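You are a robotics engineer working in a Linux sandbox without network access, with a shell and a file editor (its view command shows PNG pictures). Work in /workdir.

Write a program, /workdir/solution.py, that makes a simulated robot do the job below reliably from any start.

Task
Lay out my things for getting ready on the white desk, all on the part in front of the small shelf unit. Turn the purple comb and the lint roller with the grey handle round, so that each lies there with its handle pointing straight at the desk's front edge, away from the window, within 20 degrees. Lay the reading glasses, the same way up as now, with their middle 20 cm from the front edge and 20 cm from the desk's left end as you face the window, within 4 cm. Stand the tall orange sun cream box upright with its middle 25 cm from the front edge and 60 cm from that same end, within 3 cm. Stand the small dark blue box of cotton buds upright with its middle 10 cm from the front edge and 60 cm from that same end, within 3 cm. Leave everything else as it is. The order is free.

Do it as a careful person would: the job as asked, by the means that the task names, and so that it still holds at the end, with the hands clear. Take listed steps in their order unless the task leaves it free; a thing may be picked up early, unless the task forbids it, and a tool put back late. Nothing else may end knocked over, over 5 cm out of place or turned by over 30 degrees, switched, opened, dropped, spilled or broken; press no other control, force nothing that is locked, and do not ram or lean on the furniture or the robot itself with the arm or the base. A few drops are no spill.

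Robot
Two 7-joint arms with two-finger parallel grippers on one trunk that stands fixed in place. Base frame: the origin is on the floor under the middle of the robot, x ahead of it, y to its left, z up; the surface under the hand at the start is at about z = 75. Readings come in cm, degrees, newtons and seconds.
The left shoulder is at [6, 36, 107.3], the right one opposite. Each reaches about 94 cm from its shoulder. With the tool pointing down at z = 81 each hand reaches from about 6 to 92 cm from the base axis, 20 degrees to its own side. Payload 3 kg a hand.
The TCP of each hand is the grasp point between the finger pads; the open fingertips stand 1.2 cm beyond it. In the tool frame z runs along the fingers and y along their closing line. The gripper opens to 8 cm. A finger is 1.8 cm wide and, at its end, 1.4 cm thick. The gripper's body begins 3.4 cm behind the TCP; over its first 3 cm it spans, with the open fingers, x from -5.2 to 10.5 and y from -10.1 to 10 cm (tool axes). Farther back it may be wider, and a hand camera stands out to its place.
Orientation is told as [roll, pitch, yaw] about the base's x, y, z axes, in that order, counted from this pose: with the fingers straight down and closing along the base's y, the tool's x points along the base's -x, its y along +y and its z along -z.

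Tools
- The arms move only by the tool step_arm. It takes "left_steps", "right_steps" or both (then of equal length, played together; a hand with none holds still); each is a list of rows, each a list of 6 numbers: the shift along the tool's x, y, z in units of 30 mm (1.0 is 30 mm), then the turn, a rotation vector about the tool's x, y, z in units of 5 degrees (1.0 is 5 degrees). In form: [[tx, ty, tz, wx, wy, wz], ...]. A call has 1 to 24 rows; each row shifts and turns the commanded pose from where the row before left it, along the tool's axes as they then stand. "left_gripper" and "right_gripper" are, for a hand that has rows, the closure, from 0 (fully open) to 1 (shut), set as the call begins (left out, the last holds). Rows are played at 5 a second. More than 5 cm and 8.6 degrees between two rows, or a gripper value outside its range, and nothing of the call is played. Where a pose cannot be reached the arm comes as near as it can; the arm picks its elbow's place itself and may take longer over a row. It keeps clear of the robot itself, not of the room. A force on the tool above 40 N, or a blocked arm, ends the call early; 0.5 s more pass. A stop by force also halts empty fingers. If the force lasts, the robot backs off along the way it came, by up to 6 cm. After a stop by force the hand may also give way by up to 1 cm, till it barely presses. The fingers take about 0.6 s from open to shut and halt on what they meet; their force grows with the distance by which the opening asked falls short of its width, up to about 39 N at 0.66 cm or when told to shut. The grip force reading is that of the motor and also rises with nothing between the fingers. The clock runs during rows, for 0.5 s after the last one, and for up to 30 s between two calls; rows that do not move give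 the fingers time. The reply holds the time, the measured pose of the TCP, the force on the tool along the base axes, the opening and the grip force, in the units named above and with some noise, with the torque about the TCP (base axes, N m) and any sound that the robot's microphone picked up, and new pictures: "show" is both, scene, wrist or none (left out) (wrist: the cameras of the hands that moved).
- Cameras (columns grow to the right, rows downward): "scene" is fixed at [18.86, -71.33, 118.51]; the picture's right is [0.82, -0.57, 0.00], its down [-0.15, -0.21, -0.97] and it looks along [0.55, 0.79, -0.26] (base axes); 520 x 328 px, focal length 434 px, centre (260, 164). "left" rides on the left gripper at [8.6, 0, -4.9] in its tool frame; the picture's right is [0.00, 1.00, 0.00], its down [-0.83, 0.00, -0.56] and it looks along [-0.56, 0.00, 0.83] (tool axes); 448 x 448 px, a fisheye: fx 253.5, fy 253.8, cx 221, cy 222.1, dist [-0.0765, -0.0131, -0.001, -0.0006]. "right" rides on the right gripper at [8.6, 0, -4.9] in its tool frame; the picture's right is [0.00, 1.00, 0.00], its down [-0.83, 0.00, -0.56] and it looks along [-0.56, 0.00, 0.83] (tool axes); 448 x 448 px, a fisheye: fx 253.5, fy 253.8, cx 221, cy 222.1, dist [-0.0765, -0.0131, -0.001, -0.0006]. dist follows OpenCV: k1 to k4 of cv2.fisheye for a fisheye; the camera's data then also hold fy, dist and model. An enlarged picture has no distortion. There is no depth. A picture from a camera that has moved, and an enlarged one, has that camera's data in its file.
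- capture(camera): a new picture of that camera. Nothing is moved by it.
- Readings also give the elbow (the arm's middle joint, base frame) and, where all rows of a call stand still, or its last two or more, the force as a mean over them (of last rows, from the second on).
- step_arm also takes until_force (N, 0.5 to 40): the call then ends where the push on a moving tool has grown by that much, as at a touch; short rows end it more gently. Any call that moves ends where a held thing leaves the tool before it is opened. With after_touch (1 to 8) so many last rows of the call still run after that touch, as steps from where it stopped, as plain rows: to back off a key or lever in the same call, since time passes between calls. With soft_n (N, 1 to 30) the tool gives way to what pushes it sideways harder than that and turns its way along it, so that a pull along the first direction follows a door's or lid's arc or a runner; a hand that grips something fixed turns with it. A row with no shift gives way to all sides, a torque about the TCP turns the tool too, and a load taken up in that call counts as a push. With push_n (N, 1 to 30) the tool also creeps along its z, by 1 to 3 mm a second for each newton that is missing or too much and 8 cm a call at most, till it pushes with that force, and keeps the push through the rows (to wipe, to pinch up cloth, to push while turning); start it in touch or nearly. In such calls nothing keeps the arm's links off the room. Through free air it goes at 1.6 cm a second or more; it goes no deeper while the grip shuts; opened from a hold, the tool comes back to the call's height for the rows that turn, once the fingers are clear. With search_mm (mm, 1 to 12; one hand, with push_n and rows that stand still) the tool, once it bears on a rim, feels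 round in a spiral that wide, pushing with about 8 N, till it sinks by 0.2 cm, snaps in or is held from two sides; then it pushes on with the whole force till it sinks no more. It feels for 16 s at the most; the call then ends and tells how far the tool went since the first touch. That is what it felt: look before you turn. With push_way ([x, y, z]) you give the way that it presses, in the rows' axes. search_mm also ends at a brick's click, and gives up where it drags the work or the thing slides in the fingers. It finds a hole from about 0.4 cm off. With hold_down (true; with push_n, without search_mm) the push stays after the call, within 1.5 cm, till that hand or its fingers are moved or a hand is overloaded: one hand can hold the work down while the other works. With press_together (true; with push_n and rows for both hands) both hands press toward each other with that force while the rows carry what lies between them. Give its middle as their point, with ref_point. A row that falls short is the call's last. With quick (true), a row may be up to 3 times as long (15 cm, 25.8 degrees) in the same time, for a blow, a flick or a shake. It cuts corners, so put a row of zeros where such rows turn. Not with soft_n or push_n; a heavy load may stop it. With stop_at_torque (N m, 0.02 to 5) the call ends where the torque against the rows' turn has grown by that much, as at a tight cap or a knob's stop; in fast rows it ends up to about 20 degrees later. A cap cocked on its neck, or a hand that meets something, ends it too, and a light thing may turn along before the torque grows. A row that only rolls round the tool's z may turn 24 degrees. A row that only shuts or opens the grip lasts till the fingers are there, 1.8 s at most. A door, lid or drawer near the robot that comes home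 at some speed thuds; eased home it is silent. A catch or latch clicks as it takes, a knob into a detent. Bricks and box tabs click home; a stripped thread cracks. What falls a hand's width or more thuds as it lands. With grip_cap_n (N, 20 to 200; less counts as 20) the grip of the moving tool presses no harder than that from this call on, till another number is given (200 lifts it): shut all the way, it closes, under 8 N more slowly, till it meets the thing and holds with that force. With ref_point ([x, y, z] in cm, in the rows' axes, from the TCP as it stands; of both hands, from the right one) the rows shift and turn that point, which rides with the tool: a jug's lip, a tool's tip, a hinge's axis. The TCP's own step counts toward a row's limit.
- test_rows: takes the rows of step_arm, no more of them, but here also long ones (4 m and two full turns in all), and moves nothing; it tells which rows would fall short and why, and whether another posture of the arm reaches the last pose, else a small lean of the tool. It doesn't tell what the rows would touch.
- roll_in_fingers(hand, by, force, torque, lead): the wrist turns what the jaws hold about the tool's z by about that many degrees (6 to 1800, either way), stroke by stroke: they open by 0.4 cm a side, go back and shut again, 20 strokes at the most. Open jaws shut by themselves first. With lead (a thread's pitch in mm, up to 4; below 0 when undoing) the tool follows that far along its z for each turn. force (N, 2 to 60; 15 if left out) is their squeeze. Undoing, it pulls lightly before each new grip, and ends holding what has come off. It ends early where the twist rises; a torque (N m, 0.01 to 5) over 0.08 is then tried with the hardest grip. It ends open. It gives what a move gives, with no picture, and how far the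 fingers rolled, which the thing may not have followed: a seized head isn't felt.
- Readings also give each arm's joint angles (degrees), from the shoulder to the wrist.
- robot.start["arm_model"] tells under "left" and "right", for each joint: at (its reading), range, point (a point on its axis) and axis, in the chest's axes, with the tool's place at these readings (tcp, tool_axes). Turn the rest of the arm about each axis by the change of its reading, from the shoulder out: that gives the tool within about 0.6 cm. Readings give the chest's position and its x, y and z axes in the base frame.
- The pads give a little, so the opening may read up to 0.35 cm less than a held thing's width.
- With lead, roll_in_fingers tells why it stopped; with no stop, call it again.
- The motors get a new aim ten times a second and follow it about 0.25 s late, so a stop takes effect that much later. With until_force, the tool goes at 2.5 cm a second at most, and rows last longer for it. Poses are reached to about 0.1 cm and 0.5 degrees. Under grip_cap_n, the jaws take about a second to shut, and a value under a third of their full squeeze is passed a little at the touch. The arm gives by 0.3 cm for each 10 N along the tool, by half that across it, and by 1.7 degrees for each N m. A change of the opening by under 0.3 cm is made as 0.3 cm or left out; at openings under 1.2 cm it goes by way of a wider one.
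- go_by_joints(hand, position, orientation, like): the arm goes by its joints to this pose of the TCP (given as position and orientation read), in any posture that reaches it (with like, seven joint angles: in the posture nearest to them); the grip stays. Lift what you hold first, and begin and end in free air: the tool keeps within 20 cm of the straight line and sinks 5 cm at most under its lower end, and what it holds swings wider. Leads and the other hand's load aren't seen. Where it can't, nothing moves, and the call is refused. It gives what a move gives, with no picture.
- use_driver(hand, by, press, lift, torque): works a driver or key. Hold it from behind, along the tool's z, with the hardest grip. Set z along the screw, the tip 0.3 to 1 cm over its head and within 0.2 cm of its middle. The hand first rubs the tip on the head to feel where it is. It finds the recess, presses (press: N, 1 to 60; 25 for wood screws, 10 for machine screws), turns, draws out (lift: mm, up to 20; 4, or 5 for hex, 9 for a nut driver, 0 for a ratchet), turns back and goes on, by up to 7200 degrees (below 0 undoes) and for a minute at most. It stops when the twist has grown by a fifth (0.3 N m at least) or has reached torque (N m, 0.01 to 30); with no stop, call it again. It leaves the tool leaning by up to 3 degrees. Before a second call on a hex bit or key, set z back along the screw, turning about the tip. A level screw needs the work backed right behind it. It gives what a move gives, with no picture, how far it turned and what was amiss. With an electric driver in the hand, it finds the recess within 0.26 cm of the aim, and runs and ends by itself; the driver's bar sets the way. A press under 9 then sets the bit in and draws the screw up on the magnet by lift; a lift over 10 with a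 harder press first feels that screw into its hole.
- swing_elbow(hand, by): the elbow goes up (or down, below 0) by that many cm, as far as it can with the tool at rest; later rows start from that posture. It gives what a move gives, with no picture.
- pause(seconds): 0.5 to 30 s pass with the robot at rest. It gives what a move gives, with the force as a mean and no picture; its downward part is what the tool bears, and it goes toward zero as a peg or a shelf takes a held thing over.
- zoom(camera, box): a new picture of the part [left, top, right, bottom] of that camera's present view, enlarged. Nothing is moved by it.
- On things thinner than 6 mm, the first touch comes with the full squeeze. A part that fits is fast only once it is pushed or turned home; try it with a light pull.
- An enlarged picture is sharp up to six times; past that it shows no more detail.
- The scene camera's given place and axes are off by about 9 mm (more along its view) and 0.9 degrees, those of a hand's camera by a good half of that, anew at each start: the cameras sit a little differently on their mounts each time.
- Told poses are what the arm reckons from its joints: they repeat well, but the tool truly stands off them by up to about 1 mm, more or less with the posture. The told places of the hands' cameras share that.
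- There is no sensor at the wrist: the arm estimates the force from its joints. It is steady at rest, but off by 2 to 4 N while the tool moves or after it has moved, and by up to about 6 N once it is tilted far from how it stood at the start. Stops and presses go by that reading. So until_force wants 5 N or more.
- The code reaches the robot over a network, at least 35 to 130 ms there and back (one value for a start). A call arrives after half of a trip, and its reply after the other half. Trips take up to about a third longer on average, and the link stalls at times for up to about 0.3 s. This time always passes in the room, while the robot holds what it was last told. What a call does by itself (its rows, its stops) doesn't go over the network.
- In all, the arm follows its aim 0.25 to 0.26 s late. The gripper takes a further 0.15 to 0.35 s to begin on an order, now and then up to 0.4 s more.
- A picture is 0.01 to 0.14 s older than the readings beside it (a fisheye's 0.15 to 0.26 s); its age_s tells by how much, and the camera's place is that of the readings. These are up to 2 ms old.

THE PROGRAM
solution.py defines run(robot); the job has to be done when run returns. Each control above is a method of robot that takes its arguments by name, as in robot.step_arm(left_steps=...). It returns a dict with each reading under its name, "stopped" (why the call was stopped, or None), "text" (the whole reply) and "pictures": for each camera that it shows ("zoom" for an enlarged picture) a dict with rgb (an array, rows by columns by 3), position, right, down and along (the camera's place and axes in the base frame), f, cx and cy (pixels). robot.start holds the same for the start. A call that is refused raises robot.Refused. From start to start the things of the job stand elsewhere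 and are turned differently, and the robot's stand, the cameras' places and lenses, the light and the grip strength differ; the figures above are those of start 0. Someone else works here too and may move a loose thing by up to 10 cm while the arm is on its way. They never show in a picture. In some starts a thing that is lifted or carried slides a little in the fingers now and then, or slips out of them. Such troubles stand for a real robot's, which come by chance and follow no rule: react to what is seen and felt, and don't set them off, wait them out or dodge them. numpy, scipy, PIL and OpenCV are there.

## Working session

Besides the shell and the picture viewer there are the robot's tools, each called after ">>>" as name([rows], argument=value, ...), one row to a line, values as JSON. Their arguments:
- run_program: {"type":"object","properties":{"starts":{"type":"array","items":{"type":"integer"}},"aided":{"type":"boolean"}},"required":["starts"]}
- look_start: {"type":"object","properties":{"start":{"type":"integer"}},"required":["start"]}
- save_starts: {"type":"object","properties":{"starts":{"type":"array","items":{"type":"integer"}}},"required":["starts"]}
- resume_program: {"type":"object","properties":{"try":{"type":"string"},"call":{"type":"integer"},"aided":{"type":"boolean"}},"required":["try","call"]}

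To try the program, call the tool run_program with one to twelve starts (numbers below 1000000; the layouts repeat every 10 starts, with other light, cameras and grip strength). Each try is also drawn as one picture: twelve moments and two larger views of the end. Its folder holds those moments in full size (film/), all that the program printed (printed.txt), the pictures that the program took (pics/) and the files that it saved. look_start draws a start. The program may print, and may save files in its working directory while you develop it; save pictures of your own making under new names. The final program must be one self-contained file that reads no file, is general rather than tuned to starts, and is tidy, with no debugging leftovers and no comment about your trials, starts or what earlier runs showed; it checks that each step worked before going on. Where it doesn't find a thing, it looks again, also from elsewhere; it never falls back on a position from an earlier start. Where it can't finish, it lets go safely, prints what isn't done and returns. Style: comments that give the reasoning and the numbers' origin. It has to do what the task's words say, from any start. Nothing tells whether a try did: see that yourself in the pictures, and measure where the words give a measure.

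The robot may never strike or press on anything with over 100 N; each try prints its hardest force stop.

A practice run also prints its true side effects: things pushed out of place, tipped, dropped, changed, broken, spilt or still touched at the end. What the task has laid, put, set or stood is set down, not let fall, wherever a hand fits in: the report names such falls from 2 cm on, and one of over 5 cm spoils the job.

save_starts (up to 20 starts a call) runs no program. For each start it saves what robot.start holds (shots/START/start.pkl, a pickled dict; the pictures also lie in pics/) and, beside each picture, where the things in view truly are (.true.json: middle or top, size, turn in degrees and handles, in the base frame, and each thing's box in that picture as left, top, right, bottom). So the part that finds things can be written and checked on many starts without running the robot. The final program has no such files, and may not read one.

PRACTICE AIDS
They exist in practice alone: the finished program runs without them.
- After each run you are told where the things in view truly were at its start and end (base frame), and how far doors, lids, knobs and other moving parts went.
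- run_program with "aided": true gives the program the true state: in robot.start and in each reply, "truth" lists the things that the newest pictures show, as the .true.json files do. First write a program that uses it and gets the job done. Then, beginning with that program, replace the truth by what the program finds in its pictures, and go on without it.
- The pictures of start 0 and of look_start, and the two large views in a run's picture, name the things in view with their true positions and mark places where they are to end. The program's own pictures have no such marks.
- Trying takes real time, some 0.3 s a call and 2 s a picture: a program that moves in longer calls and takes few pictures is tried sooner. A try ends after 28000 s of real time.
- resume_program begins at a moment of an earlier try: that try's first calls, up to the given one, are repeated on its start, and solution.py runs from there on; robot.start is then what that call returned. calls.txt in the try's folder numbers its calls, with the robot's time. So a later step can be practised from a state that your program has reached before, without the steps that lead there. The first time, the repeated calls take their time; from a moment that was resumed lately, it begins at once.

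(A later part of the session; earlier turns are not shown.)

```bash
cd /workdir && cat src/40_view.py src/50_vision.py src/55_shapes.py
```

```text
# ----------------------------------------------------------------------------
# Pictures.
# ----------------------------------------------------------------------------

class View:
    """A picture with its camera.  Pixel coordinates are whole at pixel middles."""

    def __init__(self, picture, arm=None):
        self.rgb = np.ascontiguousarray(picture["rgb"])
        axes = np.column_stack([picture["right"], picture["down"], picture["along"]])
        self.frame = pose(picture["position"], Rotation.from_matrix(axes).as_matrix())
        self.focal = np.array([picture["f"], picture.get("fy", picture["f"])])
        self.centre = np.array([picture["cx"], picture["cy"]]) - 0.5
        self.lens = np.asarray(picture["dist"]) if picture.get("model") == "fisheye" else None
        self.free = np.ones(self.rgb.shape[:2], np.uint8)  # where the own hand hides nothing
        self.cues = {}
        if arm is not None:
            self.tool, self.opening = arm.tool, arm.opening
            if arm.camera_shift is not None:
                self.frame = shifted(self.frame, self.tool[:3, :3] @ arm.camera_shift)
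            self.mask_hand(0.15 if arm.camera_shift is not None else 0.9)

    @property
    def origin(self):
        return self.frame[:3, 3]

    def project(self, points):
        """Pixels of base frame points; far outside the picture for those behind the camera."""
        local = (np.asarray(points, float) - self.origin) @ self.frame[:3, :3]
        across, depth = local[..., :2], local[..., 2:]
        if self.lens is None:
            flat = np.where(depth > 0.1, across / np.maximum(depth, 0.1), 30.0)
        else:
            radius = np.linalg.norm(across, axis=-1, keepdims=True) + 1e-9
            angle = np.arctan2(radius, depth)
            bent = angle * (1 + sum(k * angle ** (2 * i + 2) for i, k in enumerate(self.lens)))
            flat = np.where(angle < 1.2, across * bent / radius, 30.0)
        return flat * self.focal + self.centre

    def rays(self, pixels):
        """Directions in the base frame through pixels."""
        flat = (np.asarray(pixels, float) - self.centre) / self.focal
        if self.lens is not None:
            bent = np.linalg.norm(flat, axis=-1, keepdims=True) + 1e-9
            angle = bent
            for _ in range(8):
                angle = np.minimum(bent / (1 + sum(k * angle ** (2 * i + 2) for i, k in enumerate(self.lens))), 1.4)
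            flat = flat * np.tan(angle) / bent
        return unit(np.concatenate([flat, np.ones_like(flat[..., :1])], -1)) @ self.frame[:3, :3].T

    def mask_hand(self, slack):
        """Strike out the hand's body, its fingers and the fisheye's black corners."""
        rows, columns = self.free.shape
        rays = self.rays(np.stack(np.meshgrid(np.arange(columns), np.arange(rows)), -1))
        in_tool = rays @ self.tool[:3, :3]
        self.free[np.arctan2(-in_tool[..., 0], in_tool[..., 2]) > np.radians(73)] = 0  # the body begins at 77
        if self.lens is not None:
            self.free[rays @ self.frame[:3, 2] < np.cos(np.radians(56))] = 0
        for side in (-1, 1):
            inner = self.opening / 2 - slack
            across = (-FINGER_WIDTH / 2 - slack, FINGER_WIDTH / 2 + slack)
            # The pad with its shell, then the link that slants outward from it: (y, y, z) at both ends.
            for ends in (((0, 1.5, FINGERTIP + slack), (0, 1.6, -0.4 - slack)), ((0.8, 1.6, -0.4), (0.5, 3.5, -3.4))):
                part = np.vstack([grid(across, side * (inner + np.array([near, far + 2 * slack])), (z,))
                                  for near, far, z in ends])
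                outline = self.project(place(self.tool, part)).round().astype(np.int32)
                cv2.fillConvexPoly(self.free, cv2.convexHull(outline), 0)

    def cue(self, name):
        """An image of one property; shares of colour and logarithms do not change with the light."""
        if name not in self.cues:
            red, green, blue = cv2.split(cv2.GaussianBlur(self.rgb.astype(np.float32), (0, 0), 0.8))
            whole = red + green + blue + 30  # the 30 keeps down the grain of dark parts
            self.cues[name] = {
                "lightness": lambda: np.log(whole),
                "purple": lambda: (np.minimum(red, blue) - green) / whole,
                "blue": lambda: np.minimum(blue - np.maximum(red, green), 2 * (green - red) + 0.2 * whole) / whole,
                "orange": lambda: np.minimum(green - blue, 2 * (red - green) + 0.15 * whole) / whole,
            }[name]()
        return self.cues[name]

    def sees(self, points):
        return lookup(self.free, self.project(points), cv2.INTER_NEAREST) > 0

    def sample(self, image, points):
        return lookup(image, self.project(points))


def lookup(image, pixels, method=cv2.INTER_LINEAR):
    """An image's values at pixels (..., 2); zero outside."""
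    flat = pixels.reshape(-1, 2).astype(np.float32)
    padded = np.zeros((-(-len(flat) // 1024) * 1024, 2), np.float32)  # remap wants a picture-like map
    padded[:len(flat)] = flat
    values = cv2.remap(image, padded.reshape(-1, 1024, 2), None, method)
    return values.reshape((-1,) + image.shape[2:])[:len(flat)].reshape(pixels.shape[:-1] + image.shape[2:])


def tool_looking(camera, target, roll):
    """The tool pose with its camera at a place, looking at a target.

    The fingers lie to the side of the picture that faces `roll`, a direction.
    """
    along = unit(np.asarray(target) - camera)
    right = unit(np.cross(roll, along))
    return pose(camera, np.column_stack([right, np.cross(along, right), along])) @ inverse(CAMERA_MOUNT)


# ----------------------------------------------------------------------------
# Fitting shapes to pictures.  A shape is judged by what its edges separate, not
# by absolute colours, so that light, shadows and colour cast matter little.
# Functions here take stacks of poses (n, 4, 4) and judge them all at once.
# ----------------------------------------------------------------------------

def edges_along(line, step):
    """Points about `step` apart on a polyline, and its direction at each."""
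    line = np.asarray(line, float)
    points, tangents = [], []
    for first, second in zip(line, line[1:]):
        count = max(1, round(np.linalg.norm(second - first) / step))
        points += [first + (i + 0.5) / count * (second - first) for i in range(count)]
        tangents += [unit(second - first)] * count
    return np.array([points, tangents])


def eye_in(view, poses):
    """The camera's place in each pose's frame: (n, 1, 3)."""
    return (view.origin - poses[:, None, :3, 3]) @ poses[:, :3, :3]


def probe(view, cue, poses, edges, gap, parts=(1, -1)):
    """A cue's values beside edge points, at these parts of `gap` to the left, and what is in sight."""
    spin = np.swapaxes(poses[:, :3, :3], 1, 2)
    points = edges[0] @ spin + poses[:, None, :3, 3]
    sight = view.origin - points
    pixel = np.linalg.norm(sight, axis=-1, keepdims=True) / view.focal[0]
    aside = unit(np.cross(sight, edges[1] @ spin)) * np.maximum(gap, 1.2 * pixel)
    left, right = view.project(points + aside), view.project(points - aside)
    seen = lookup(view.free, left, cv2.INTER_NEAREST) & lookup(view.free, right, cv2.INTER_NEAREST)
    return *(lookup(view.cue(cue), right + (1 + part) / 2 * (left - right)) for part in parts), seen


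def evidence(values, seen, weights=1.0):
    """Per pose: the weighted sum of the values in sight, the weight in sight, and the whole weight."""
    weights = np.broadcast_to(weights, seen.shape)
    return np.array([(values * seen * weights).sum(1), (seen * weights).sum(1), weights.sum(1)])


def rating(pieces):
    """The mean of the evidence in sight, from 0 to 1; marked down if over 40 % is hidden."""
    total, seen, whole = sum(pieces)
    return total / np.maximum(seen, 0.6 * whole + 1e-6)


def nudged(start, changes, axes=np.eye(3)):
    """Poses shifted along and turned about the axes through their own middle, by changes (n, 6)."""
    poses = np.tile(start, (len(changes), 1, 1))
    poses[:, :3, 3] += changes[:, :3] @ axes.T
    poses[:, :3, :3] = Rotation.from_rotvec(changes[:, 3:] @ axes.T, degrees=True).as_matrix() @ start[:3, :3]
    return poses


def refine(rate, start, spread, gaps, axes=np.eye(3)):
    """The best pose near `start` and its rating, by drawing ever closer round the best draws.

    `spread` is how far it may be off along and about the axes; `gaps` go from coarse to fine.
    """
    rng = np.random.default_rng(3)
    spread = np.asarray(spread, float)
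    middle, scatter = np.zeros(6), np.diag(spread ** 2)
    for gap in np.repeat(gaps, 4):
        draws = rng.multivariate_normal(middle, scatter, 130, method="eigh")
        best = draws[np.argsort(-rate(nudged(start, draws, axes), gap))[:13]]
        scatter = 0.7 * (best - middle).T @ (best - middle) / len(best) + 0.3 * scatter
        middle = best.mean(0)
    found = nudged(start, middle[None], axes)
    return rate(found, gaps[-1])[0], found[0]


def best_seeds(rate, seeds, gap, count, distance=2.0, angle=20.0):
    """The best few of many poses, no two of them alike."""
    ratings = np.concatenate([rate(seeds[i:i + 2000], gap) for i in range(0, len(seeds), 2000)])
    kept = []
    for seed in seeds[np.argsort(-ratings)[:300]]:
        if all(np.max(np.divide(apart(seed, other), (distance, angle))) > 1 for other in kept):
            kept.append(seed)
            if len(kept) == count:
                break
    return kept


def spread_over(places, axes, swings):
    """Poses at all the places, with the axes turned about the vertical by all the swings."""
    poses = np.tile(np.eye(4), (len(places), len(swings), 1, 1))
    poses[..., :3, 3] = np.asarray(places)[:, None]
    poses[..., :3, :3] = [turn(Z, swing) @ axes for swing in swings]
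    return poses.reshape(-1, 4, 4)


def camera_shift(view):
    """How far the camera truly sits from its told place (tool axes), and how sure that is.

    The fingers are where the readings say, so any offset in the picture is the
    camera's.  The lines are those on a finger's face toward the camera, measured
    in enlarged pictures: y from the pad's surface outward, and z.
    """
    lines = [([(0.95, 1.1), (0.95, -0.3)], True),                    # white shell against the dark pad
             ([(1.45, -0.25), (1.45, 1.1)], False), ([(1.4, 1.2), (0.1, 1.2)], False),  # outline of the tip
             ([(0.05, -0.35), (0.8, -0.35)], False), ([(0, -0.3), (0, 0.35)], False),   # back and face of the pad
             ([(0.9, -0.45), (1.7, -1.8)], False), ([(2.45, -1.7), (1.65, -0.45)], False)]  # the slanting link
    edges, signs = [], []
    for side, (line, signed) in itertools.product((1, -1), lines):
        edges.append(edges_along([(FINGER_WIDTH / 2, side * (view.opening / 2 + y), z) for y, z in line], 0.25))
        signs += [side * signed] * edges[-1].shape[1]
    edges, signs = np.concatenate(edges, 1), np.array(signs)

    def rate(poses, gap):
        left, right, _ = probe(view, "lightness", poses, edges, gap)
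        step = np.where(signs, signs * (left - right), np.abs(left - right))
        return np.average(np.tanh(step / 0.25), axis=1, weights=1 + 2 * np.abs(signs))

    # The mount is off by some 0.5 cm across the view and twice that along it.
    sight = view.frame[:3, :3]
    shifts = grid(np.arange(-1.5, 1.6, 0.2), np.arange(-1.5, 1.6, 0.2), np.arange(-2.7, 2.8, 0.3))
    seeds = nudged(view.tool, np.hstack([shifts, 0 * shifts]), sight)
    rated, seen = max((refine(rate, seed, (0.1, 0.1, 0.25, 0, 0, 0), (0.14, 0.08, 0.05), sight)
                       for seed in best_seeds(rate, seeds, 0.16, 4, 0.5)), key=lambda fit: fit[0])
    return rated, (view.tool[:3, 3] - seen[:3, 3]) @ view.tool[:3, :3]


EDGE_SHOWING = (0.4, -0.2, 0)  # the white of the top goes on a little round its edges


def find_desk(views, guess=None):
    """The desk from its outline, white against the floor, and how sure that is.

    The outline is the left end, the front edge and the side table's edge; in the
    desk's frame x is u and y is -v.
    """
    lines = [[(24, 0, 0), (2, 0, 0)], [(0, -2, 0), (0, 2 - DESK_WIDTH, 0)],
             [(-2, -DESK_WIDTH, 0), (2 - SIDE_TABLE, -DESK_WIDTH, 0)]]
    middle = pose((0, -DESK_WIDTH / 2, 0))  # turning about the front edge's middle decouples turn and shift
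    parts = [edges_along(place(inverse(middle), line), step) for line, step in zip(lines, (2, 4, 2.5))]

    def ratings(poses, gap):
        for edges in parts:
            probes = [probe(view, "lightness", poses, edges, gap) for view in views]
            yield sum(evidence(np.tanh((left - right) / 0.3), seen) for left, right, seen in probes)

    def rate(poses, gap):
        return rating(list(ratings(poses, gap)))

    if guess is None:  # anywhere before the robot within its reach
        places = grid(np.arange(20, 80, 2.5), np.arange(-70, 70, 2.5), (DESK_Z,))
        seeds = best_seeds(rate, spread_over(places, np.eye(3), np.arange(-75, 76, 5)), 2.0, 6, 6, 12)
    else:
        seeds = [shifted(guess.frame @ middle, DESK_Z * Z)]
    rated, found = max((refine(rate, seed, (1.5, 1.5, 0, 0, 0, 2.5), (1.5, 0.7, 0.3)) for seed in seeds),
                       key=lambda fit: fit[0])
    end, front, side = (rating([part])[0] for part in ratings(found[None], 0.5))
    corner = found @ inverse(middle) @ pose(EDGE_SHOWING)
    return min(front, max(end, side)), Desk(corner[:3, 3], heading(corner[:3, 0]))


# ----------------------------------------------------------------------------
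# What the things look like, each in its own frame; the measures were taken from
# enlarged pictures.  Every function gives the evidence for a stack of poses.
# ----------------------------------------------------------------------------

COARSE = 0.8  # the gap for choosing among seeds, which lie 1.3 cm and 10 degrees apart

# Anticlockwise: teeth, neck, handle and back.
COMB_OUTLINE = edges_along([(x, y, 0) for x, y in (
    (-7.0, -1.1), (0.35, -1.1), (0.35, 0.3), (1.8, -0.08), (6.8, -0.08), (6.8, 1.17), (-7.0, 1.2), (-7.0, -1.1))], 0.7)


def comb_evidence(view, poses, gap):
    """Purple inside the outline and not outside."""
    left, right, seen = probe(view, "purple", poses, COMB_OUTLINE, min(gap, 0.7))
    face = np.sign(eye_in(view, poses)[..., 2])  # seen from beneath, the outline runs clockwise
    across = 1 + np.abs(COMB_OUTLINE[1, :, 1])   # the few edges across it fix its place lengthwise
    return evidence(np.tanh(face * (left - right) / 0.05), seen, across)


ROLL_RADIUS, ROLL_ENDS = 2.55, (-10.95, -0.95)
ROLLER_HANDLE = np.array([(0.3, 1.15), (2.0, 1.15), (6.5, 1.45), (8.0, 1.45), (10.0, 1.3)]).T  # x and radius
ROLLER_TIP = 11.0


def roller_evidence(view, poses, gap):
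    """The outline of a body of revolution that is plain along its length.

    On the whole the roll is lighter and the handle darker than the desk, which
    guides the coarse search.  In the hand's shadow an edge may be of either sign,
    so the fine fit takes any step, less the soft slope that goes on beyond the gap.
    """
    toward = unit(eye_in(view, poses) * (0, 1, 1))
    beside = np.cross(toward, X)

    def probes(along, radius, angles, crosswise, parts):
        angles = np.radians(np.broadcast_to(angles, np.shape(along)))[:, None]
        outward = np.cos(angles) * toward + np.sin(angles) * beside
        points = along[:, None] * X + np.reshape(radius, (-1, 1)) * outward
        tangents = np.cross(X, outward) if crosswise else X + 0 * outward
        return probe(view, "lightness", poses, (points, tangents), gap, parts)

    def edge(sign, *where):
        left, right, far_left, far_right, seen = probes(*where, (1, -1, 2, -2))
        step = left - right
        if gap > COARSE - 0.1:
            return evidence(np.tanh(np.sign(sign) * step / 0.12), seen, abs(sign))
        if gap < 0.4:
            step = 1.6 * (2 * step - (far_left - far_right))
        steady = ndimage.uniform_filter1d(np.tanh(step / 0.12), 4)  # grain has no steady sign
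        return evidence(np.abs(steady), seen, abs(sign))

    def grain(along, radius):
        shade, seen = probes(along, radius, 0, False, (0,))
        return evidence(np.abs(np.diff(shade, 2)), seen[:, 2:] & seen[:, 1:-1] & seen[:, :-2])

    roll, handle = np.linspace(-10.0, -1.9, 7), np.linspace(0.3, 9.8, 9)
    total = edge(2, np.array([ROLLER_TIP]), 0.0, 0, True)
    for side, end in zip((1, -1), ROLL_ENDS):
        total += edge(side, np.full(7, end), ROLL_RADIUS, np.linspace(-65, 65, 7), True)
        total += edge(-side, roll, ROLL_RADIUS, 90 * side, False)
        total += edge(side, handle, np.interp(handle, *ROLLER_HANDLE), 90 * side, False)
    rough, count, _ = grain(roll, ROLL_RADIUS) + grain(handle[2:-1], 1.3)  # the handle has a hole at its end
    total[0] /= 1 + (rough / (count + 1e-6) / 0.2) ** 2
    return total


def glasses_wires():
    """Middle lines of rims, bridge and folded temples; the lenses face -y."""
    rim = [(0.7, 0.4), (1.1, 1.05), (2.0, 1.32), (4.4, 1.32), (5.3, 1.05), (5.7, 0.4)]
    rim += [(x, -z) for x, z in rim[::-1]] + rim[:1]
    half = [[(x, 0.08 * x - 0.97, z) for x, z in rim], [(0, -0.95, 0.93), (0.8, -0.9, 0.6)],
            [(5.6, -0.5, 0.87), (6.3, 0.1, 0.88), (-3.0, 0.68, 0.35), (-5.45, 0.92, -1.3)]]
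    return np.concatenate([edges_along(np.multiply(line, (side, 1, 1)), 0.8) for side in (1, -1) for line in half], 1)


GLASSES_WIRES = glasses_wires()
WIRE_RADIUS = 0.18


def glasses_evidence(view, poses, gap):
    """A dark wire with something lighter on both sides; a coarse gap lets the wire be a little off."""
    across = np.linspace(-0.5, 0.5, 1 + 2 * int(gap / 0.3) + 2)[1:-1] * 2 * gap / (gap + WIRE_RADIUS)
    left, right, *middle, seen = probe(view, "lightness", poses, GLASSES_WIRES, gap + WIRE_RADIUS, (1, -1, *across))
    wire = np.min(middle, 0)
    return evidence((np.tanh((left - wire) / 0.25) + np.tanh((right - wire) / 0.25)) / 2, seen)


def box_edges(size):
    """Edge points, their directions, and the normals of the faces to their left and right."""
    size = size - 0.1  # the edges are rounded
    rows = []
    for first, second, one, two in itertools.product(range(3), range(3), (1, -1), (1, -1)):
        if first < second:
            left, right = one * np.eye(3)[first], two * np.eye(3)[second]
            along = np.cross(left, right)
            count = int(np.abs(along) @ size / 1.5) + 3
            rows += [(((left + right) / 2 + along * ((i + 0.5) / count - 0.5)) * size, along, left, right)
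                     for i in range(count)]
    return np.swapaxes(rows, 0, 1)


def box_evidence(view, poses, gap, edges, colour, lowest):
    """The box's colour inside its outline and not outside; only what is above `lowest` counts.

    Glare bleaches single faces, so a change of shade will do for an edge as long
    as the box as a whole has the colour.
    """
    sight = eye_in(view, poses) - edges[0]
    above = poses[:, 2, :3] @ edges[0].T + poses[:, 2, 3:] > lowest
    left_shows, right_shows = (above & ((sight * normals).sum(-1) > 0) for normals in edges[2:])
    inside = 1.0 * left_shows - right_shows
    left, right, seen = probe(view, colour, poses, edges, gap)
    tint = np.where(inside, inside * (left - right), np.abs(left - right))
    coloured = sum(evidence(np.clip(side / 0.06, 0, 1), seen, shows)
                   for side, shows in ((left, left_shows), (right, right_shows)))
    left, right, _ = probe(view, "lightness", poses, edges, gap)
    edge = np.tanh(tint / 0.06 + np.abs(left - right) / np.where(inside, 0.5, 0.15))
    share = np.minimum(1, 1.5 * coloured[0] / (coloured[1] + 1e-6))
    return evidence(edge * share[:, None], seen, np.abs(inside) + 0.6 * (left_shows & right_shows))
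```

```bash
cd /workdir && cat src/60_things.py
```

```text
# ----------------------------------------------------------------------------
# The five things: how to find them, how to take them and where they belong.  A
# thing's frame sits in its middle, x along its length or width, z up as it
# should stand.
# ----------------------------------------------------------------------------

SAME = np.eye(3)
OVER = turn(X, 180)


@dataclass
class Grasp:
    held: np.ndarray       # the tool in the thing's frame, once the pads have squared the thing
    width: float           # of the thing between the pads
    opening: float         # of the fingers on the way in
    standoff: np.ndarray   # from the grasp back to where the hand takes a close look (base frame)
    cost: float = 0.0
    skew: float = 0.0      # the hand comes in turned by this much about the thing's z
    rise: float = 0.0      # straight up before the thing is free to move sideways
    in_tray: bool = False  # a tight fit worked out by hand, finer than the shelf's rough blocks

    def tool(self, at):
        """Where the fingers shut on a thing that lies at this pose."""
        return at @ pose(self.held[:3, 3], turn(Z, self.skew) @ self.held[:3, :3])


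def tip_depth(tilt):
    """How far the lowest corner of the fingertips lies under the TCP."""
    return FINGERTIP * np.cos(np.radians(tilt)) + FINGER_WIDTH / 2 * abs(np.sin(np.radians(tilt)))


class Thing:
    force = 20              # the gentlest grip there is
    spot, tolerance = None, 0.0   # (u, v) that the task names
    colour = None
    restings = (SAME,)      # the ways it can lie on a level top
    symmetries = (SAME,)    # turns that leave its outline as it is
    shelf = None            # (u span, v span, z) of the top that it stands on at first
    looks = (1.0,)          # parts of the standoff from which it is looked at on the way in
    least, sure = 0.6, 0.88  # ratings: below the first it is not seen, above the second no other fit can be better

    def __init__(self, name, size, desk):
        self.name, self.size, self.desk = name, np.array(size, float), desk
        self.pose = None      # where it is, or None if that has to be looked for
        self.last = None      # where it was last seen or held
        self.done = False
        self.fallen = False   # it has left the fingers without being set down
        self.way_up_known = True
        self.hemmed_in = False

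    # Shape

    def blocks(self, at=None):
        at = self.pose if at is None else at
        return [] if at is None else [(at, self.size)]

    def balls(self):
        """The thing as balls in its own frame, for keeping it clear while it is carried."""
        steps = [np.linspace(-side / 2, side / 2, 2 + int(side / 3)) for side in self.size]
        return balls_at(grid(*steps), 0.0)

    def on_desk(self):
        return place(self.pose, corners(self.size))[:, 2].min() < DESK_Z + 1.5

    def upright(self):
        return self.pose[2, 2] > 0.9

    def resting(self, u, v, axes, top=DESK_Z):
        return pose(self.desk.at(u, v, top + np.abs(axes[2]) @ self.size / 2), axes)

    # Finding

    def likely(self, view, places):
        """Which places are worth trying: those next to some of its colour."""
        near = places[:, None] + grid((-1, 0, 1), (-1, 0, 1), (0,))
        return view.sample(view.cue(self.colour), near).max(1) > 0.06

    def seeds(self, view):
        """Stacks of poses to try: each way of lying, all over the desk and its place on the shelf."""
        tops = [((-1, SHELF_FRONT + 3), (0, DESK_WIDTH + 8), DESK_Z, 1.3, self.restings)]
        if self.shelf:
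            tops.append((*self.shelf, 0.8, self.restings if self.fallen else (SAME,)))
        for us, vs, top, step, restings in tops:
            for axes in restings:
                height = self.resting(0, 0, axes, top)[2, 3]
                places = self.desk.at(*grid(np.arange(*us, step), np.arange(*vs, step), (height,)).T)
                places = places[view.sees(places) & self.likely(view, places)]
                if len(places):
                    yield spread_over(places, axes, np.arange(0, 180 if len(self.symmetries) > 1 else 360, 10))

    def rate(self, views):
        return lambda poses, gap: rating([self.evidence(view, poses, gap) for view in views])

    def find(self, views):
        """Its pose as the views show it, or None: first where it is thought to be, then anywhere."""
        rate, spread = self.rate(views), (0.8, 0.8, 0, 0, 0, 4)
        fits = [(0.0, None)]
        if self.pose is not None:
            rated, found = refine(rate, self.pose, spread, (0.6, 0.3, 0.15))
            fits.append((rated + 0.03, found))  # of two fits about as good, the expected one
        if fits[-1][0] < self.sure or self.fallen:
            count = max(3, 8 // len(self.restings))
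            fits += [refine(rate, seed, spread, (COARSE, 0.35, 0.15))
                     for seeds in self.seeds(views[-1]) for seed in best_seeds(rate, seeds, COARSE, count)]
        rated, found = max(fits, key=lambda fit: fit[0])
        return found if rated >= self.least else None

    def seen_at(self, found):
        """Take note of a find.  Of like-looking poses it is the one that its corners reach soonest."""
        if found is not None:
            if self.last is not None:
                tips = corners(self.size)
                found = min((found @ pose(axes=axes) for axes in self.symmetries), key=lambda each: np.linalg.norm(
                    place(each, tips) - place(self.last, tips), axis=1).sum())
                if self.on_desk_before() and abs(found[2, 2] - self.last[2, 2]) > 0.5:
                    self.lose_track()
            self.last = found
        self.pose = found

    def on_desk_before(self):
        return self.last[2, 3] < DESK_Z + 9

    def lose_track(self):
        """It has tumbled, so which way up it lies has to be seen anew."""
        self.way_up_known = False

    def read(self, view):
        """Take note of which way up it lies; an outline seen from aslant tells that by itself."""
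        self.way_up_known = True

    # Where it belongs

    def miss(self):
        return np.linalg.norm(self.desk.measures(self.pose[:3, 3])[:2] - self.spot)

    def laid_out(self, others):
        # A third of the task's tolerance is left for errors in finding the desk's edges.
        return self.on_desk() and self.upright() and self.miss() < self.tolerance * 2 / 3

    def elbow_room(self):
        """Balls that comb and roller have to keep out of until this thing is laid out."""
        room = balls_at(self.desk.at(*self.spot), self.size[0] / 2 + (2.0 if self.size[0] > 10 else 3.5))
        if self.hemmed_in and self.pose is not None:
            room = np.vstack([room, balls_at(self.pose[:3, 3], self.size.max() / 2 + 5)])
        return room

    def goals(self, others):
        """(cost, pose) at the named spot; the heading is free, square to the desk preferred."""
        square = self.desk.azimuth + 90 * np.round(wrap(heading(self.pose[:3, 0]) - self.desk.azimuth) / 90)
        return [(abs(swing) / (20 if self.upright() else 90), self.resting(*self.spot, turn(Z, square + swing)))
                for swing in (0, 20, -20, 45, -45, 65, -65, 90, -90, 180, 135, -135)]

    def stopovers(self, others):
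        """(cost, pose) from where a new grasp may reach a goal: as it lies, at or near its spot, but turned."""
        places = (self.spot, (14.0, self.spot[1]), (12.0, 39.0))
        return [(rank + abs(abs(swing) - 90) / 45, self.resting(u, v, turn(Z, swing) @ self.pose[:3, :3]))
                for rank, (u, v) in enumerate(places) for swing in (90, -90, 135, -135, 45, -45, 0)]


class HandledThing(Thing):
    """Lies on the desk with its handle along +x and is to point that at the front edge."""

    lanes = ()  # v of its places, the best first; they leave the three named spots free
    looks = (1.0, 0.65)

    def lose_track(self):
        """Either way up will do."""

    def laid_out(self, others):
        outline = self.desk.measures(place(self.pose, corners(self.size)))
        inside = (outline[:, :2] > 2.5).all() and (outline[:, :2] < (SHELF_FRONT - 1, DESK_WIDTH - 3)).all()
        aim = abs(wrap(heading(self.pose[:3, 0]) - self.desk.azimuth - 180))
        return inside and aim < 12 and self.leaves_room(self.pose, others, -1.5)

    def leaves_room(self, at, others, margin):
        """Whether the hand still gets at the things that are yet to be laid out, and at their spots."""
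        wanted = [thing.elbow_room() for thing in others if not thing.done]
        return all(clearance(balls, self.blocks(at)) > margin for balls in wanted if balls is not None)

    def face(self):
        return SAME if self.upright() else OVER

    def goals(self, others):
        # u = 16 is the middle of the free strip of desk; 13.8 is for an arm at the end of its reach.
        places = [(2.0 * rank + extra, self.resting(u, v, turn(Z, self.desk.azimuth + 180) @ self.face()))
                  for rank, v in enumerate(self.lanes) for extra, u in ((0, 16.0), (1, 13.8))]
        return [(cost, at) for cost, at in places if self.leaves_room(at, others, 0.8)]

    def stopovers(self, others):
        """Half way round, in the middle of the desk."""
        swing = wrap(self.desk.azimuth + 180 - heading(self.pose[:3, 0])) / 2
        return [(abs(v - 40) / 10, self.resting(15.0, v, turn(Z, swing) @ self.pose[:3, :3]))
                for v in (40, 28, 52, 16, 64)]

    def grasps_at(self, points, height, width, opening):
        """From above across the handle; leaning along the handle only where reach calls for it.

        `height` is that of the fingertips' lowest corner over the thing's middle.
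        """
        options, face = [], self.face()
        for (rank, point), tilt, flipped in itertools.product(enumerate(points), (0, 12, -12, 22, -22), (0, 1)):
            held = pose((*point, 0) + face @ Z * (height + tip_depth(tilt)), face @ tool_axes(0, tilt, flipped))
            options.append(Grasp(held, width, opening, 13.5 * Z, 2 * rank + abs(tilt) / 2))
        return options


class Comb(HandledThing):
    colour, restings = "purple", (SAME, OVER)
    lanes = (31.0, 29.5, 33.0, 51.5, 69.0, 72.0, 8.0, 37.0, 41.0, 46.0)
    evidence = staticmethod(comb_evidence)

    def __init__(self, desk):
        super().__init__("purple comb", (14.0, 2.4, 0.4), desk)

    def grasps(self):
        # 4 mm thin: the fingertips have to be down on the desk.
        return self.grasps_at([(2.2, 0.55), (4.5, 0.55)], 0.1 - self.size[2] / 2, 1.2, 4.0)

    def elbow_room(self):
        return None if self.pose is None else place_balls(self.grasps()[0].tool(self.pose), hand_balls(4.0))


class Roller(HandledThing):
    force = 200  # held behind its weight, it needs the full grip
    lanes = (46.0, 48.5, 43.0, 40.0, 37.0, 72.0, 34.0, 6.5)
    least, sure = 0.52, 0.78
    evidence = staticmethod(roller_evidence)

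    def __init__(self, desk):
        super().__init__("lint roller", (2 * ROLLER_TIP, 2 * ROLL_RADIUS, 2 * ROLL_RADIUS), desk)

    def blocks(self, at=None):
        at = self.pose if at is None else at
        if at is None:
            return []
        return [(at @ pose((np.mean(ROLL_ENDS), 0, 0)), (np.ptp(ROLL_ENDS), *self.size[1:])),
                (at @ pose(((ROLL_ENDS[1] + ROLLER_TIP) / 2, 0, 0)), (ROLLER_TIP - ROLL_ENDS[1], 2.8, 2.8))]

    def likely(self, view, places):
        return True

    def grasps(self):
        # By the handle, close to the roll, with its axis in the groove that runs across the pads.
        options = self.grasps_at([(1.6, 0), (4.0, 0)], -0.7, 2.3, 5.5)
        return [grasp for grasp in options if clearance(place_balls(grasp.tool(self.pose), HAND), self.blocks()) > 0.3]

    def elbow_room(self):
        return None if self.pose is None else place_balls(self.grasps()[0].tool(self.pose), hand_balls(5.5))


class Glasses(Thing):
    spot, tolerance = (20.0, 20.0), 4.0
    restings = (SAME, turn(X, 90), turn(X, -90), OVER)
    shelf = ((SHELF_FRONT - 1, 41), (23, 37), 102.45)  # the compact on the chest of drawers
    least, sure = 0.4, 0.55
    evidence = staticmethod(glasses_evidence)

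    def __init__(self, desk):
        super().__init__("reading glasses", (13.0, 2.3, 2.9), desk)

    def likely(self, view, places):
        """Next to something dark; the bridge is 1 cm off the middle."""
        across = np.arange(-1.5, 1.6, 0.3)
        near = places[:, None] + np.vstack([grid(across, (-1, 0, 1), (0,)), grid((-1, 0, 1), across, (0,))])
        shade = view.sample(view.cue("lightness"), near)
        return np.median(shade, 1) - shade.min(1) > 0.3

    def grasps(self):
        """From above.  Upright they are taken at the bridge, else by one lens, to be handed over."""
        if self.upright():
            return self.top_grasps(0.0, (0, 180), (0, 12, -12))
        options = []
        for end, tilt, flipped in itertools.product((1, -1), (0, 10, 20), (0, 1)):
            axes = tool_axes(90 + 90 * end, tilt, flipped)  # leaning toward that end, out of the other hand's way
            if self.pose[2, 2] < -0.9:  # upside down: a rim's lower edge against the temple's tip
                held, width = pose((4.0 * end, 0, -0.8), OVER @ axes), 1.8
            else:                       # flat: across the rim, which lies 0.7 cm to the lenses' side
                up = np.sign(self.pose[2, 1])
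                height = max(0.4 - 0.7 * up, tip_depth(tilt) + 0.1 - self.size[1] / 2)
                held, width = pose((3.4 * end, up * height, 0), turn(X, -90 * up) @ axes), 2.9
            options.append(Grasp(held, width, 5.5, 11 * Z, abs(tilt - 10) / 4))
        return options

    def top_grasps(self, along, ways, skews):
        """Pinching the front against the folded temples, `along` from the bridge.

        Tilting along the frame gives reach; beyond 33 degrees the hand's body meets the frame.
        """
        options = []
        for tilt, way, skew, flipped in itertools.product((0, 12, 20, 26, 32), ways, skews, (0, 1)):
            held = pose((along, 0, self.size[2] / 2 - 1.0), tool_axes(way, tilt, flipped))
            back = np.sin(np.radians(tilt)) * -11 * turn(Z, way) @ X + (9.5 - tilt / 9) * Z
            if tilt or not (way == ways[0] and skew):
                options.append(Grasp(held, 2.0, 5.0, self.pose[:3, :3] @ back, tilt / 5 + abs(skew) / 2, skew))
        return options

    def takeovers(self, held):
        """Grasps for the second hand: at the other lens, leaning away from the first hand."""
        end = np.sign(held[0, 3])
        options = self.top_grasps(-1.8 * end, (90 - 90 * end,), (0,))
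        return [grasp for grasp in options if abs(grasp.held[0, 2]) > 0.3]

    def stopovers(self, others):
        return [(abs(v - 20) / 10, self.resting(12.0, v, turn(Z, self.desk.azimuth + swing)))
                for v in (20, 38, 56, 68) for swing in range(0, 360, 45)]


class Box(Thing):
    force, tolerance = 30, 3.0
    restings = (SAME, turn(X, 90), turn(Y, 90))
    symmetries = (SAME, OVER, turn(Y, 180), turn(Z, 180))
    shelf = ((SHELF_FRONT + 2, 45), (36, 55), 90.4)  # the floor of the tray
    TRAY_RIM = 95.0
    least, sure = 0.68, 0.88
    lettering = ()  # (half its width, z) of lines of print on the front, -y, whose mirror places are blank

    def __init__(self, name, size, spot, desk):
        super().__init__(name, size, desk)
        self.spot, self.edges = spot, box_edges(self.size)
        self.last = self.resting(np.mean(self.shelf[0]), np.mean(self.shelf[1]), turn(Z, desk.azimuth - 90), self.shelf[2])

    def evidence(self, view, poses, gap):
        in_tray = poses[:, 2, 3:] > self.shelf[2]
        return box_evidence(view, poses, gap, self.edges, self.colour, self.TRAY_RIM * in_tray)

    def in_hand(self, view, held):
        """The pads leave it three ways to move: along the tool's x and z, and about its y."""
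        def rate(tools, gap):
            return rating([box_evidence(view, tools @ inverse(held), gap, self.edges, self.colour, 0)])

        rated, tool = refine(rate, view.tool, (0.7, 0.05, 0.7, 0, 4, 0), (0.6, 0.3, 0.15), view.tool[:3, :3])
        distance, angle = apart(tool, view.tool)
        clear = rated > self.sure and (distance > 0.7 or angle > 6)  # less may be an error of the fit
        return held @ inverse(tool) @ view.tool if clear else held

    def read(self, view):
        """Tell top from foot by the print, if the view shows the front."""
        def ink(at):
            lines = [place(at, grid(np.arange(-half, half, 0.1), (-self.size[1] / 2,), (z - 0.2, z, z + 0.2)))
                     for half, z in self.lettering]
            points = np.vstack(lines).reshape(-1, 3, 3)
            if not view.sees(points).all():
                return np.nan
            return np.median(np.abs(np.diff(view.sample(view.cue("lightness"), points[::2]), axis=0)), 0).max()

        for axes in self.symmetries:
            at = self.pose @ pose(axes=axes)
            if unit(view.origin - at[:3, 3]) @ -at[:3, 1] > 0.35:
                if ink(at) > max(0.015, 2 * ink(at @ pose(axes=turn(Y, 180)))):
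                    self.pose, self.last, self.way_up_known = at, at, True
                    return

    def laid_out(self, others):
        return self.way_up_known and super().laid_out(others)

    def goals(self, others):
        if self.pose[2, 2] < -0.9:  # on its head: no one grasp turns it by half a turn
            return []
        if self.upright() and not self.way_up_known:  # turn it to bring the other faces into view
            return [(0, self.resting(*self.spot, turn(Z, swing) @ self.pose[:3, :3])) for swing in (70, -70, 110, -110)]
        return super().goals(others)

    def stopovers(self, others):
        if abs(self.pose[2, 2]) < 0.9:
            return super().stopovers(others)
        # Flat, with its top toward the robot or to a side, from where it is easily stood up.
        return [(rank + abs(swing) / 60, self.resting(u, v, turn(Z, self.desk.azimuth - 90 + swing) @ turn(X, 90) @ face))
                for rank, (u, v) in enumerate(((14.0, 62.0), (20.0, 62.0), (10.0, 68.0), (12.0, 39.0)))
                for swing in (0, 45, -45, 90, -90) for face in (SAME, turn(Z, 180))]

    def grasps(self):
        """Off the tray; on the desk across any level side, near its top, from above or aslant."""
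        if not self.on_desk() and self.upright():
            return self.tray_grasps()
        options = []
        end = OVER if self.pose[2, 2] < -0.9 else SAME  # on its head, the foot is the end to take
        for way, tilt, flipped in itertools.product((0, 90, 180, 270), (0, 25, 38, 45, 52, 90), (0, 1)):
            axes = end @ tool_axes(way, tilt, flipped)
            width = np.abs(axes[:, 1]) @ self.size
            fingers = self.pose[:3, :3] @ axes
            if abs(fingers[2, 1]) > 0.3 or fingers[2, 2] > -0.5:
                continue
            # 2.6 cm in from the nearest corner keeps the hand's body, 3.4 cm behind the TCP, off the box.
            corner = -np.sign(axes[:, 2].round(3)) * self.size / 2
            point = corner + 2.6 * axes[:, 2] if tilt < 90 else corner + 1.2 * axes[:, 2]
            point = np.clip(point, 1.1 - self.size / 2, self.size / 2 - 1.1)
            lowest = place(self.pose, point)[2] - tip_depth(np.degrees(np.arccos(min(1, -fingers[2, 2]))))
            point += max(0.0, DESK_Z + 0.2 - lowest) * self.pose[2, :3]
            standoff = 7 * Z - 6 * fingers[:, 2]
            options.append(Grasp(pose(point, axes), width, min(FULL_OPENING, width + 2.6), standoff, width / 4))
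        return options


class TallBox(Box):
    colour = "orange"
    lettering = ((1.0, 5.3), (1.3, 0.75))  # "SUN" and "SPF 30"
    looks = (1.0, 0.6)

    def __init__(self, desk):
        super().__init__("orange sun cream box", (4.2, 2.8, 14.2), (25.0, 60.0), desk)

    def tray_grasps(self):
        """By its narrow sides near the top, from the front and above, the camera on top."""
        options = []
        for cost, tilt in ((0, 50), (0.5, 55), (1.5, 60), (3, 65)):
            held = pose((0, -0.4, self.size[2] / 2 - 1.3), tool_axes(90, tilt, True))
            standoff = -8 * self.pose[:3, :3] @ held[:3, 2]
            options.append(Grasp(held, self.size[0], 6.4, standoff, cost, rise=8.8, in_tray=True))
        return options


class WideBox(Box):
    colour = "blue"
    lettering = ((0.8, -1.9),)  # "100"
    looks = (1.0, 0.6)

    def __init__(self, desk):
        super().__init__("blue box of cotton buds", (7.2, 2.6, 7.8), (10.0, 60.0), desk)

    def tray_grasps(self):
        """By its narrow sides, level from the front: the chest beside it is taller than the box.

        The skew keeps the hand's body off the chest; it moves the fingertips to the left, hence the 0.09.
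        """
        held = pose((0.09, -self.size[1] / 2 - 0.05, self.size[2] / 2 - 1.0), tool_axes(90, 86, True))
        return [Grasp(held, self.size[0], FULL_OPENING, -6 * self.pose[:3, 1], skew=6, rise=6.5, in_tray=True)]
```

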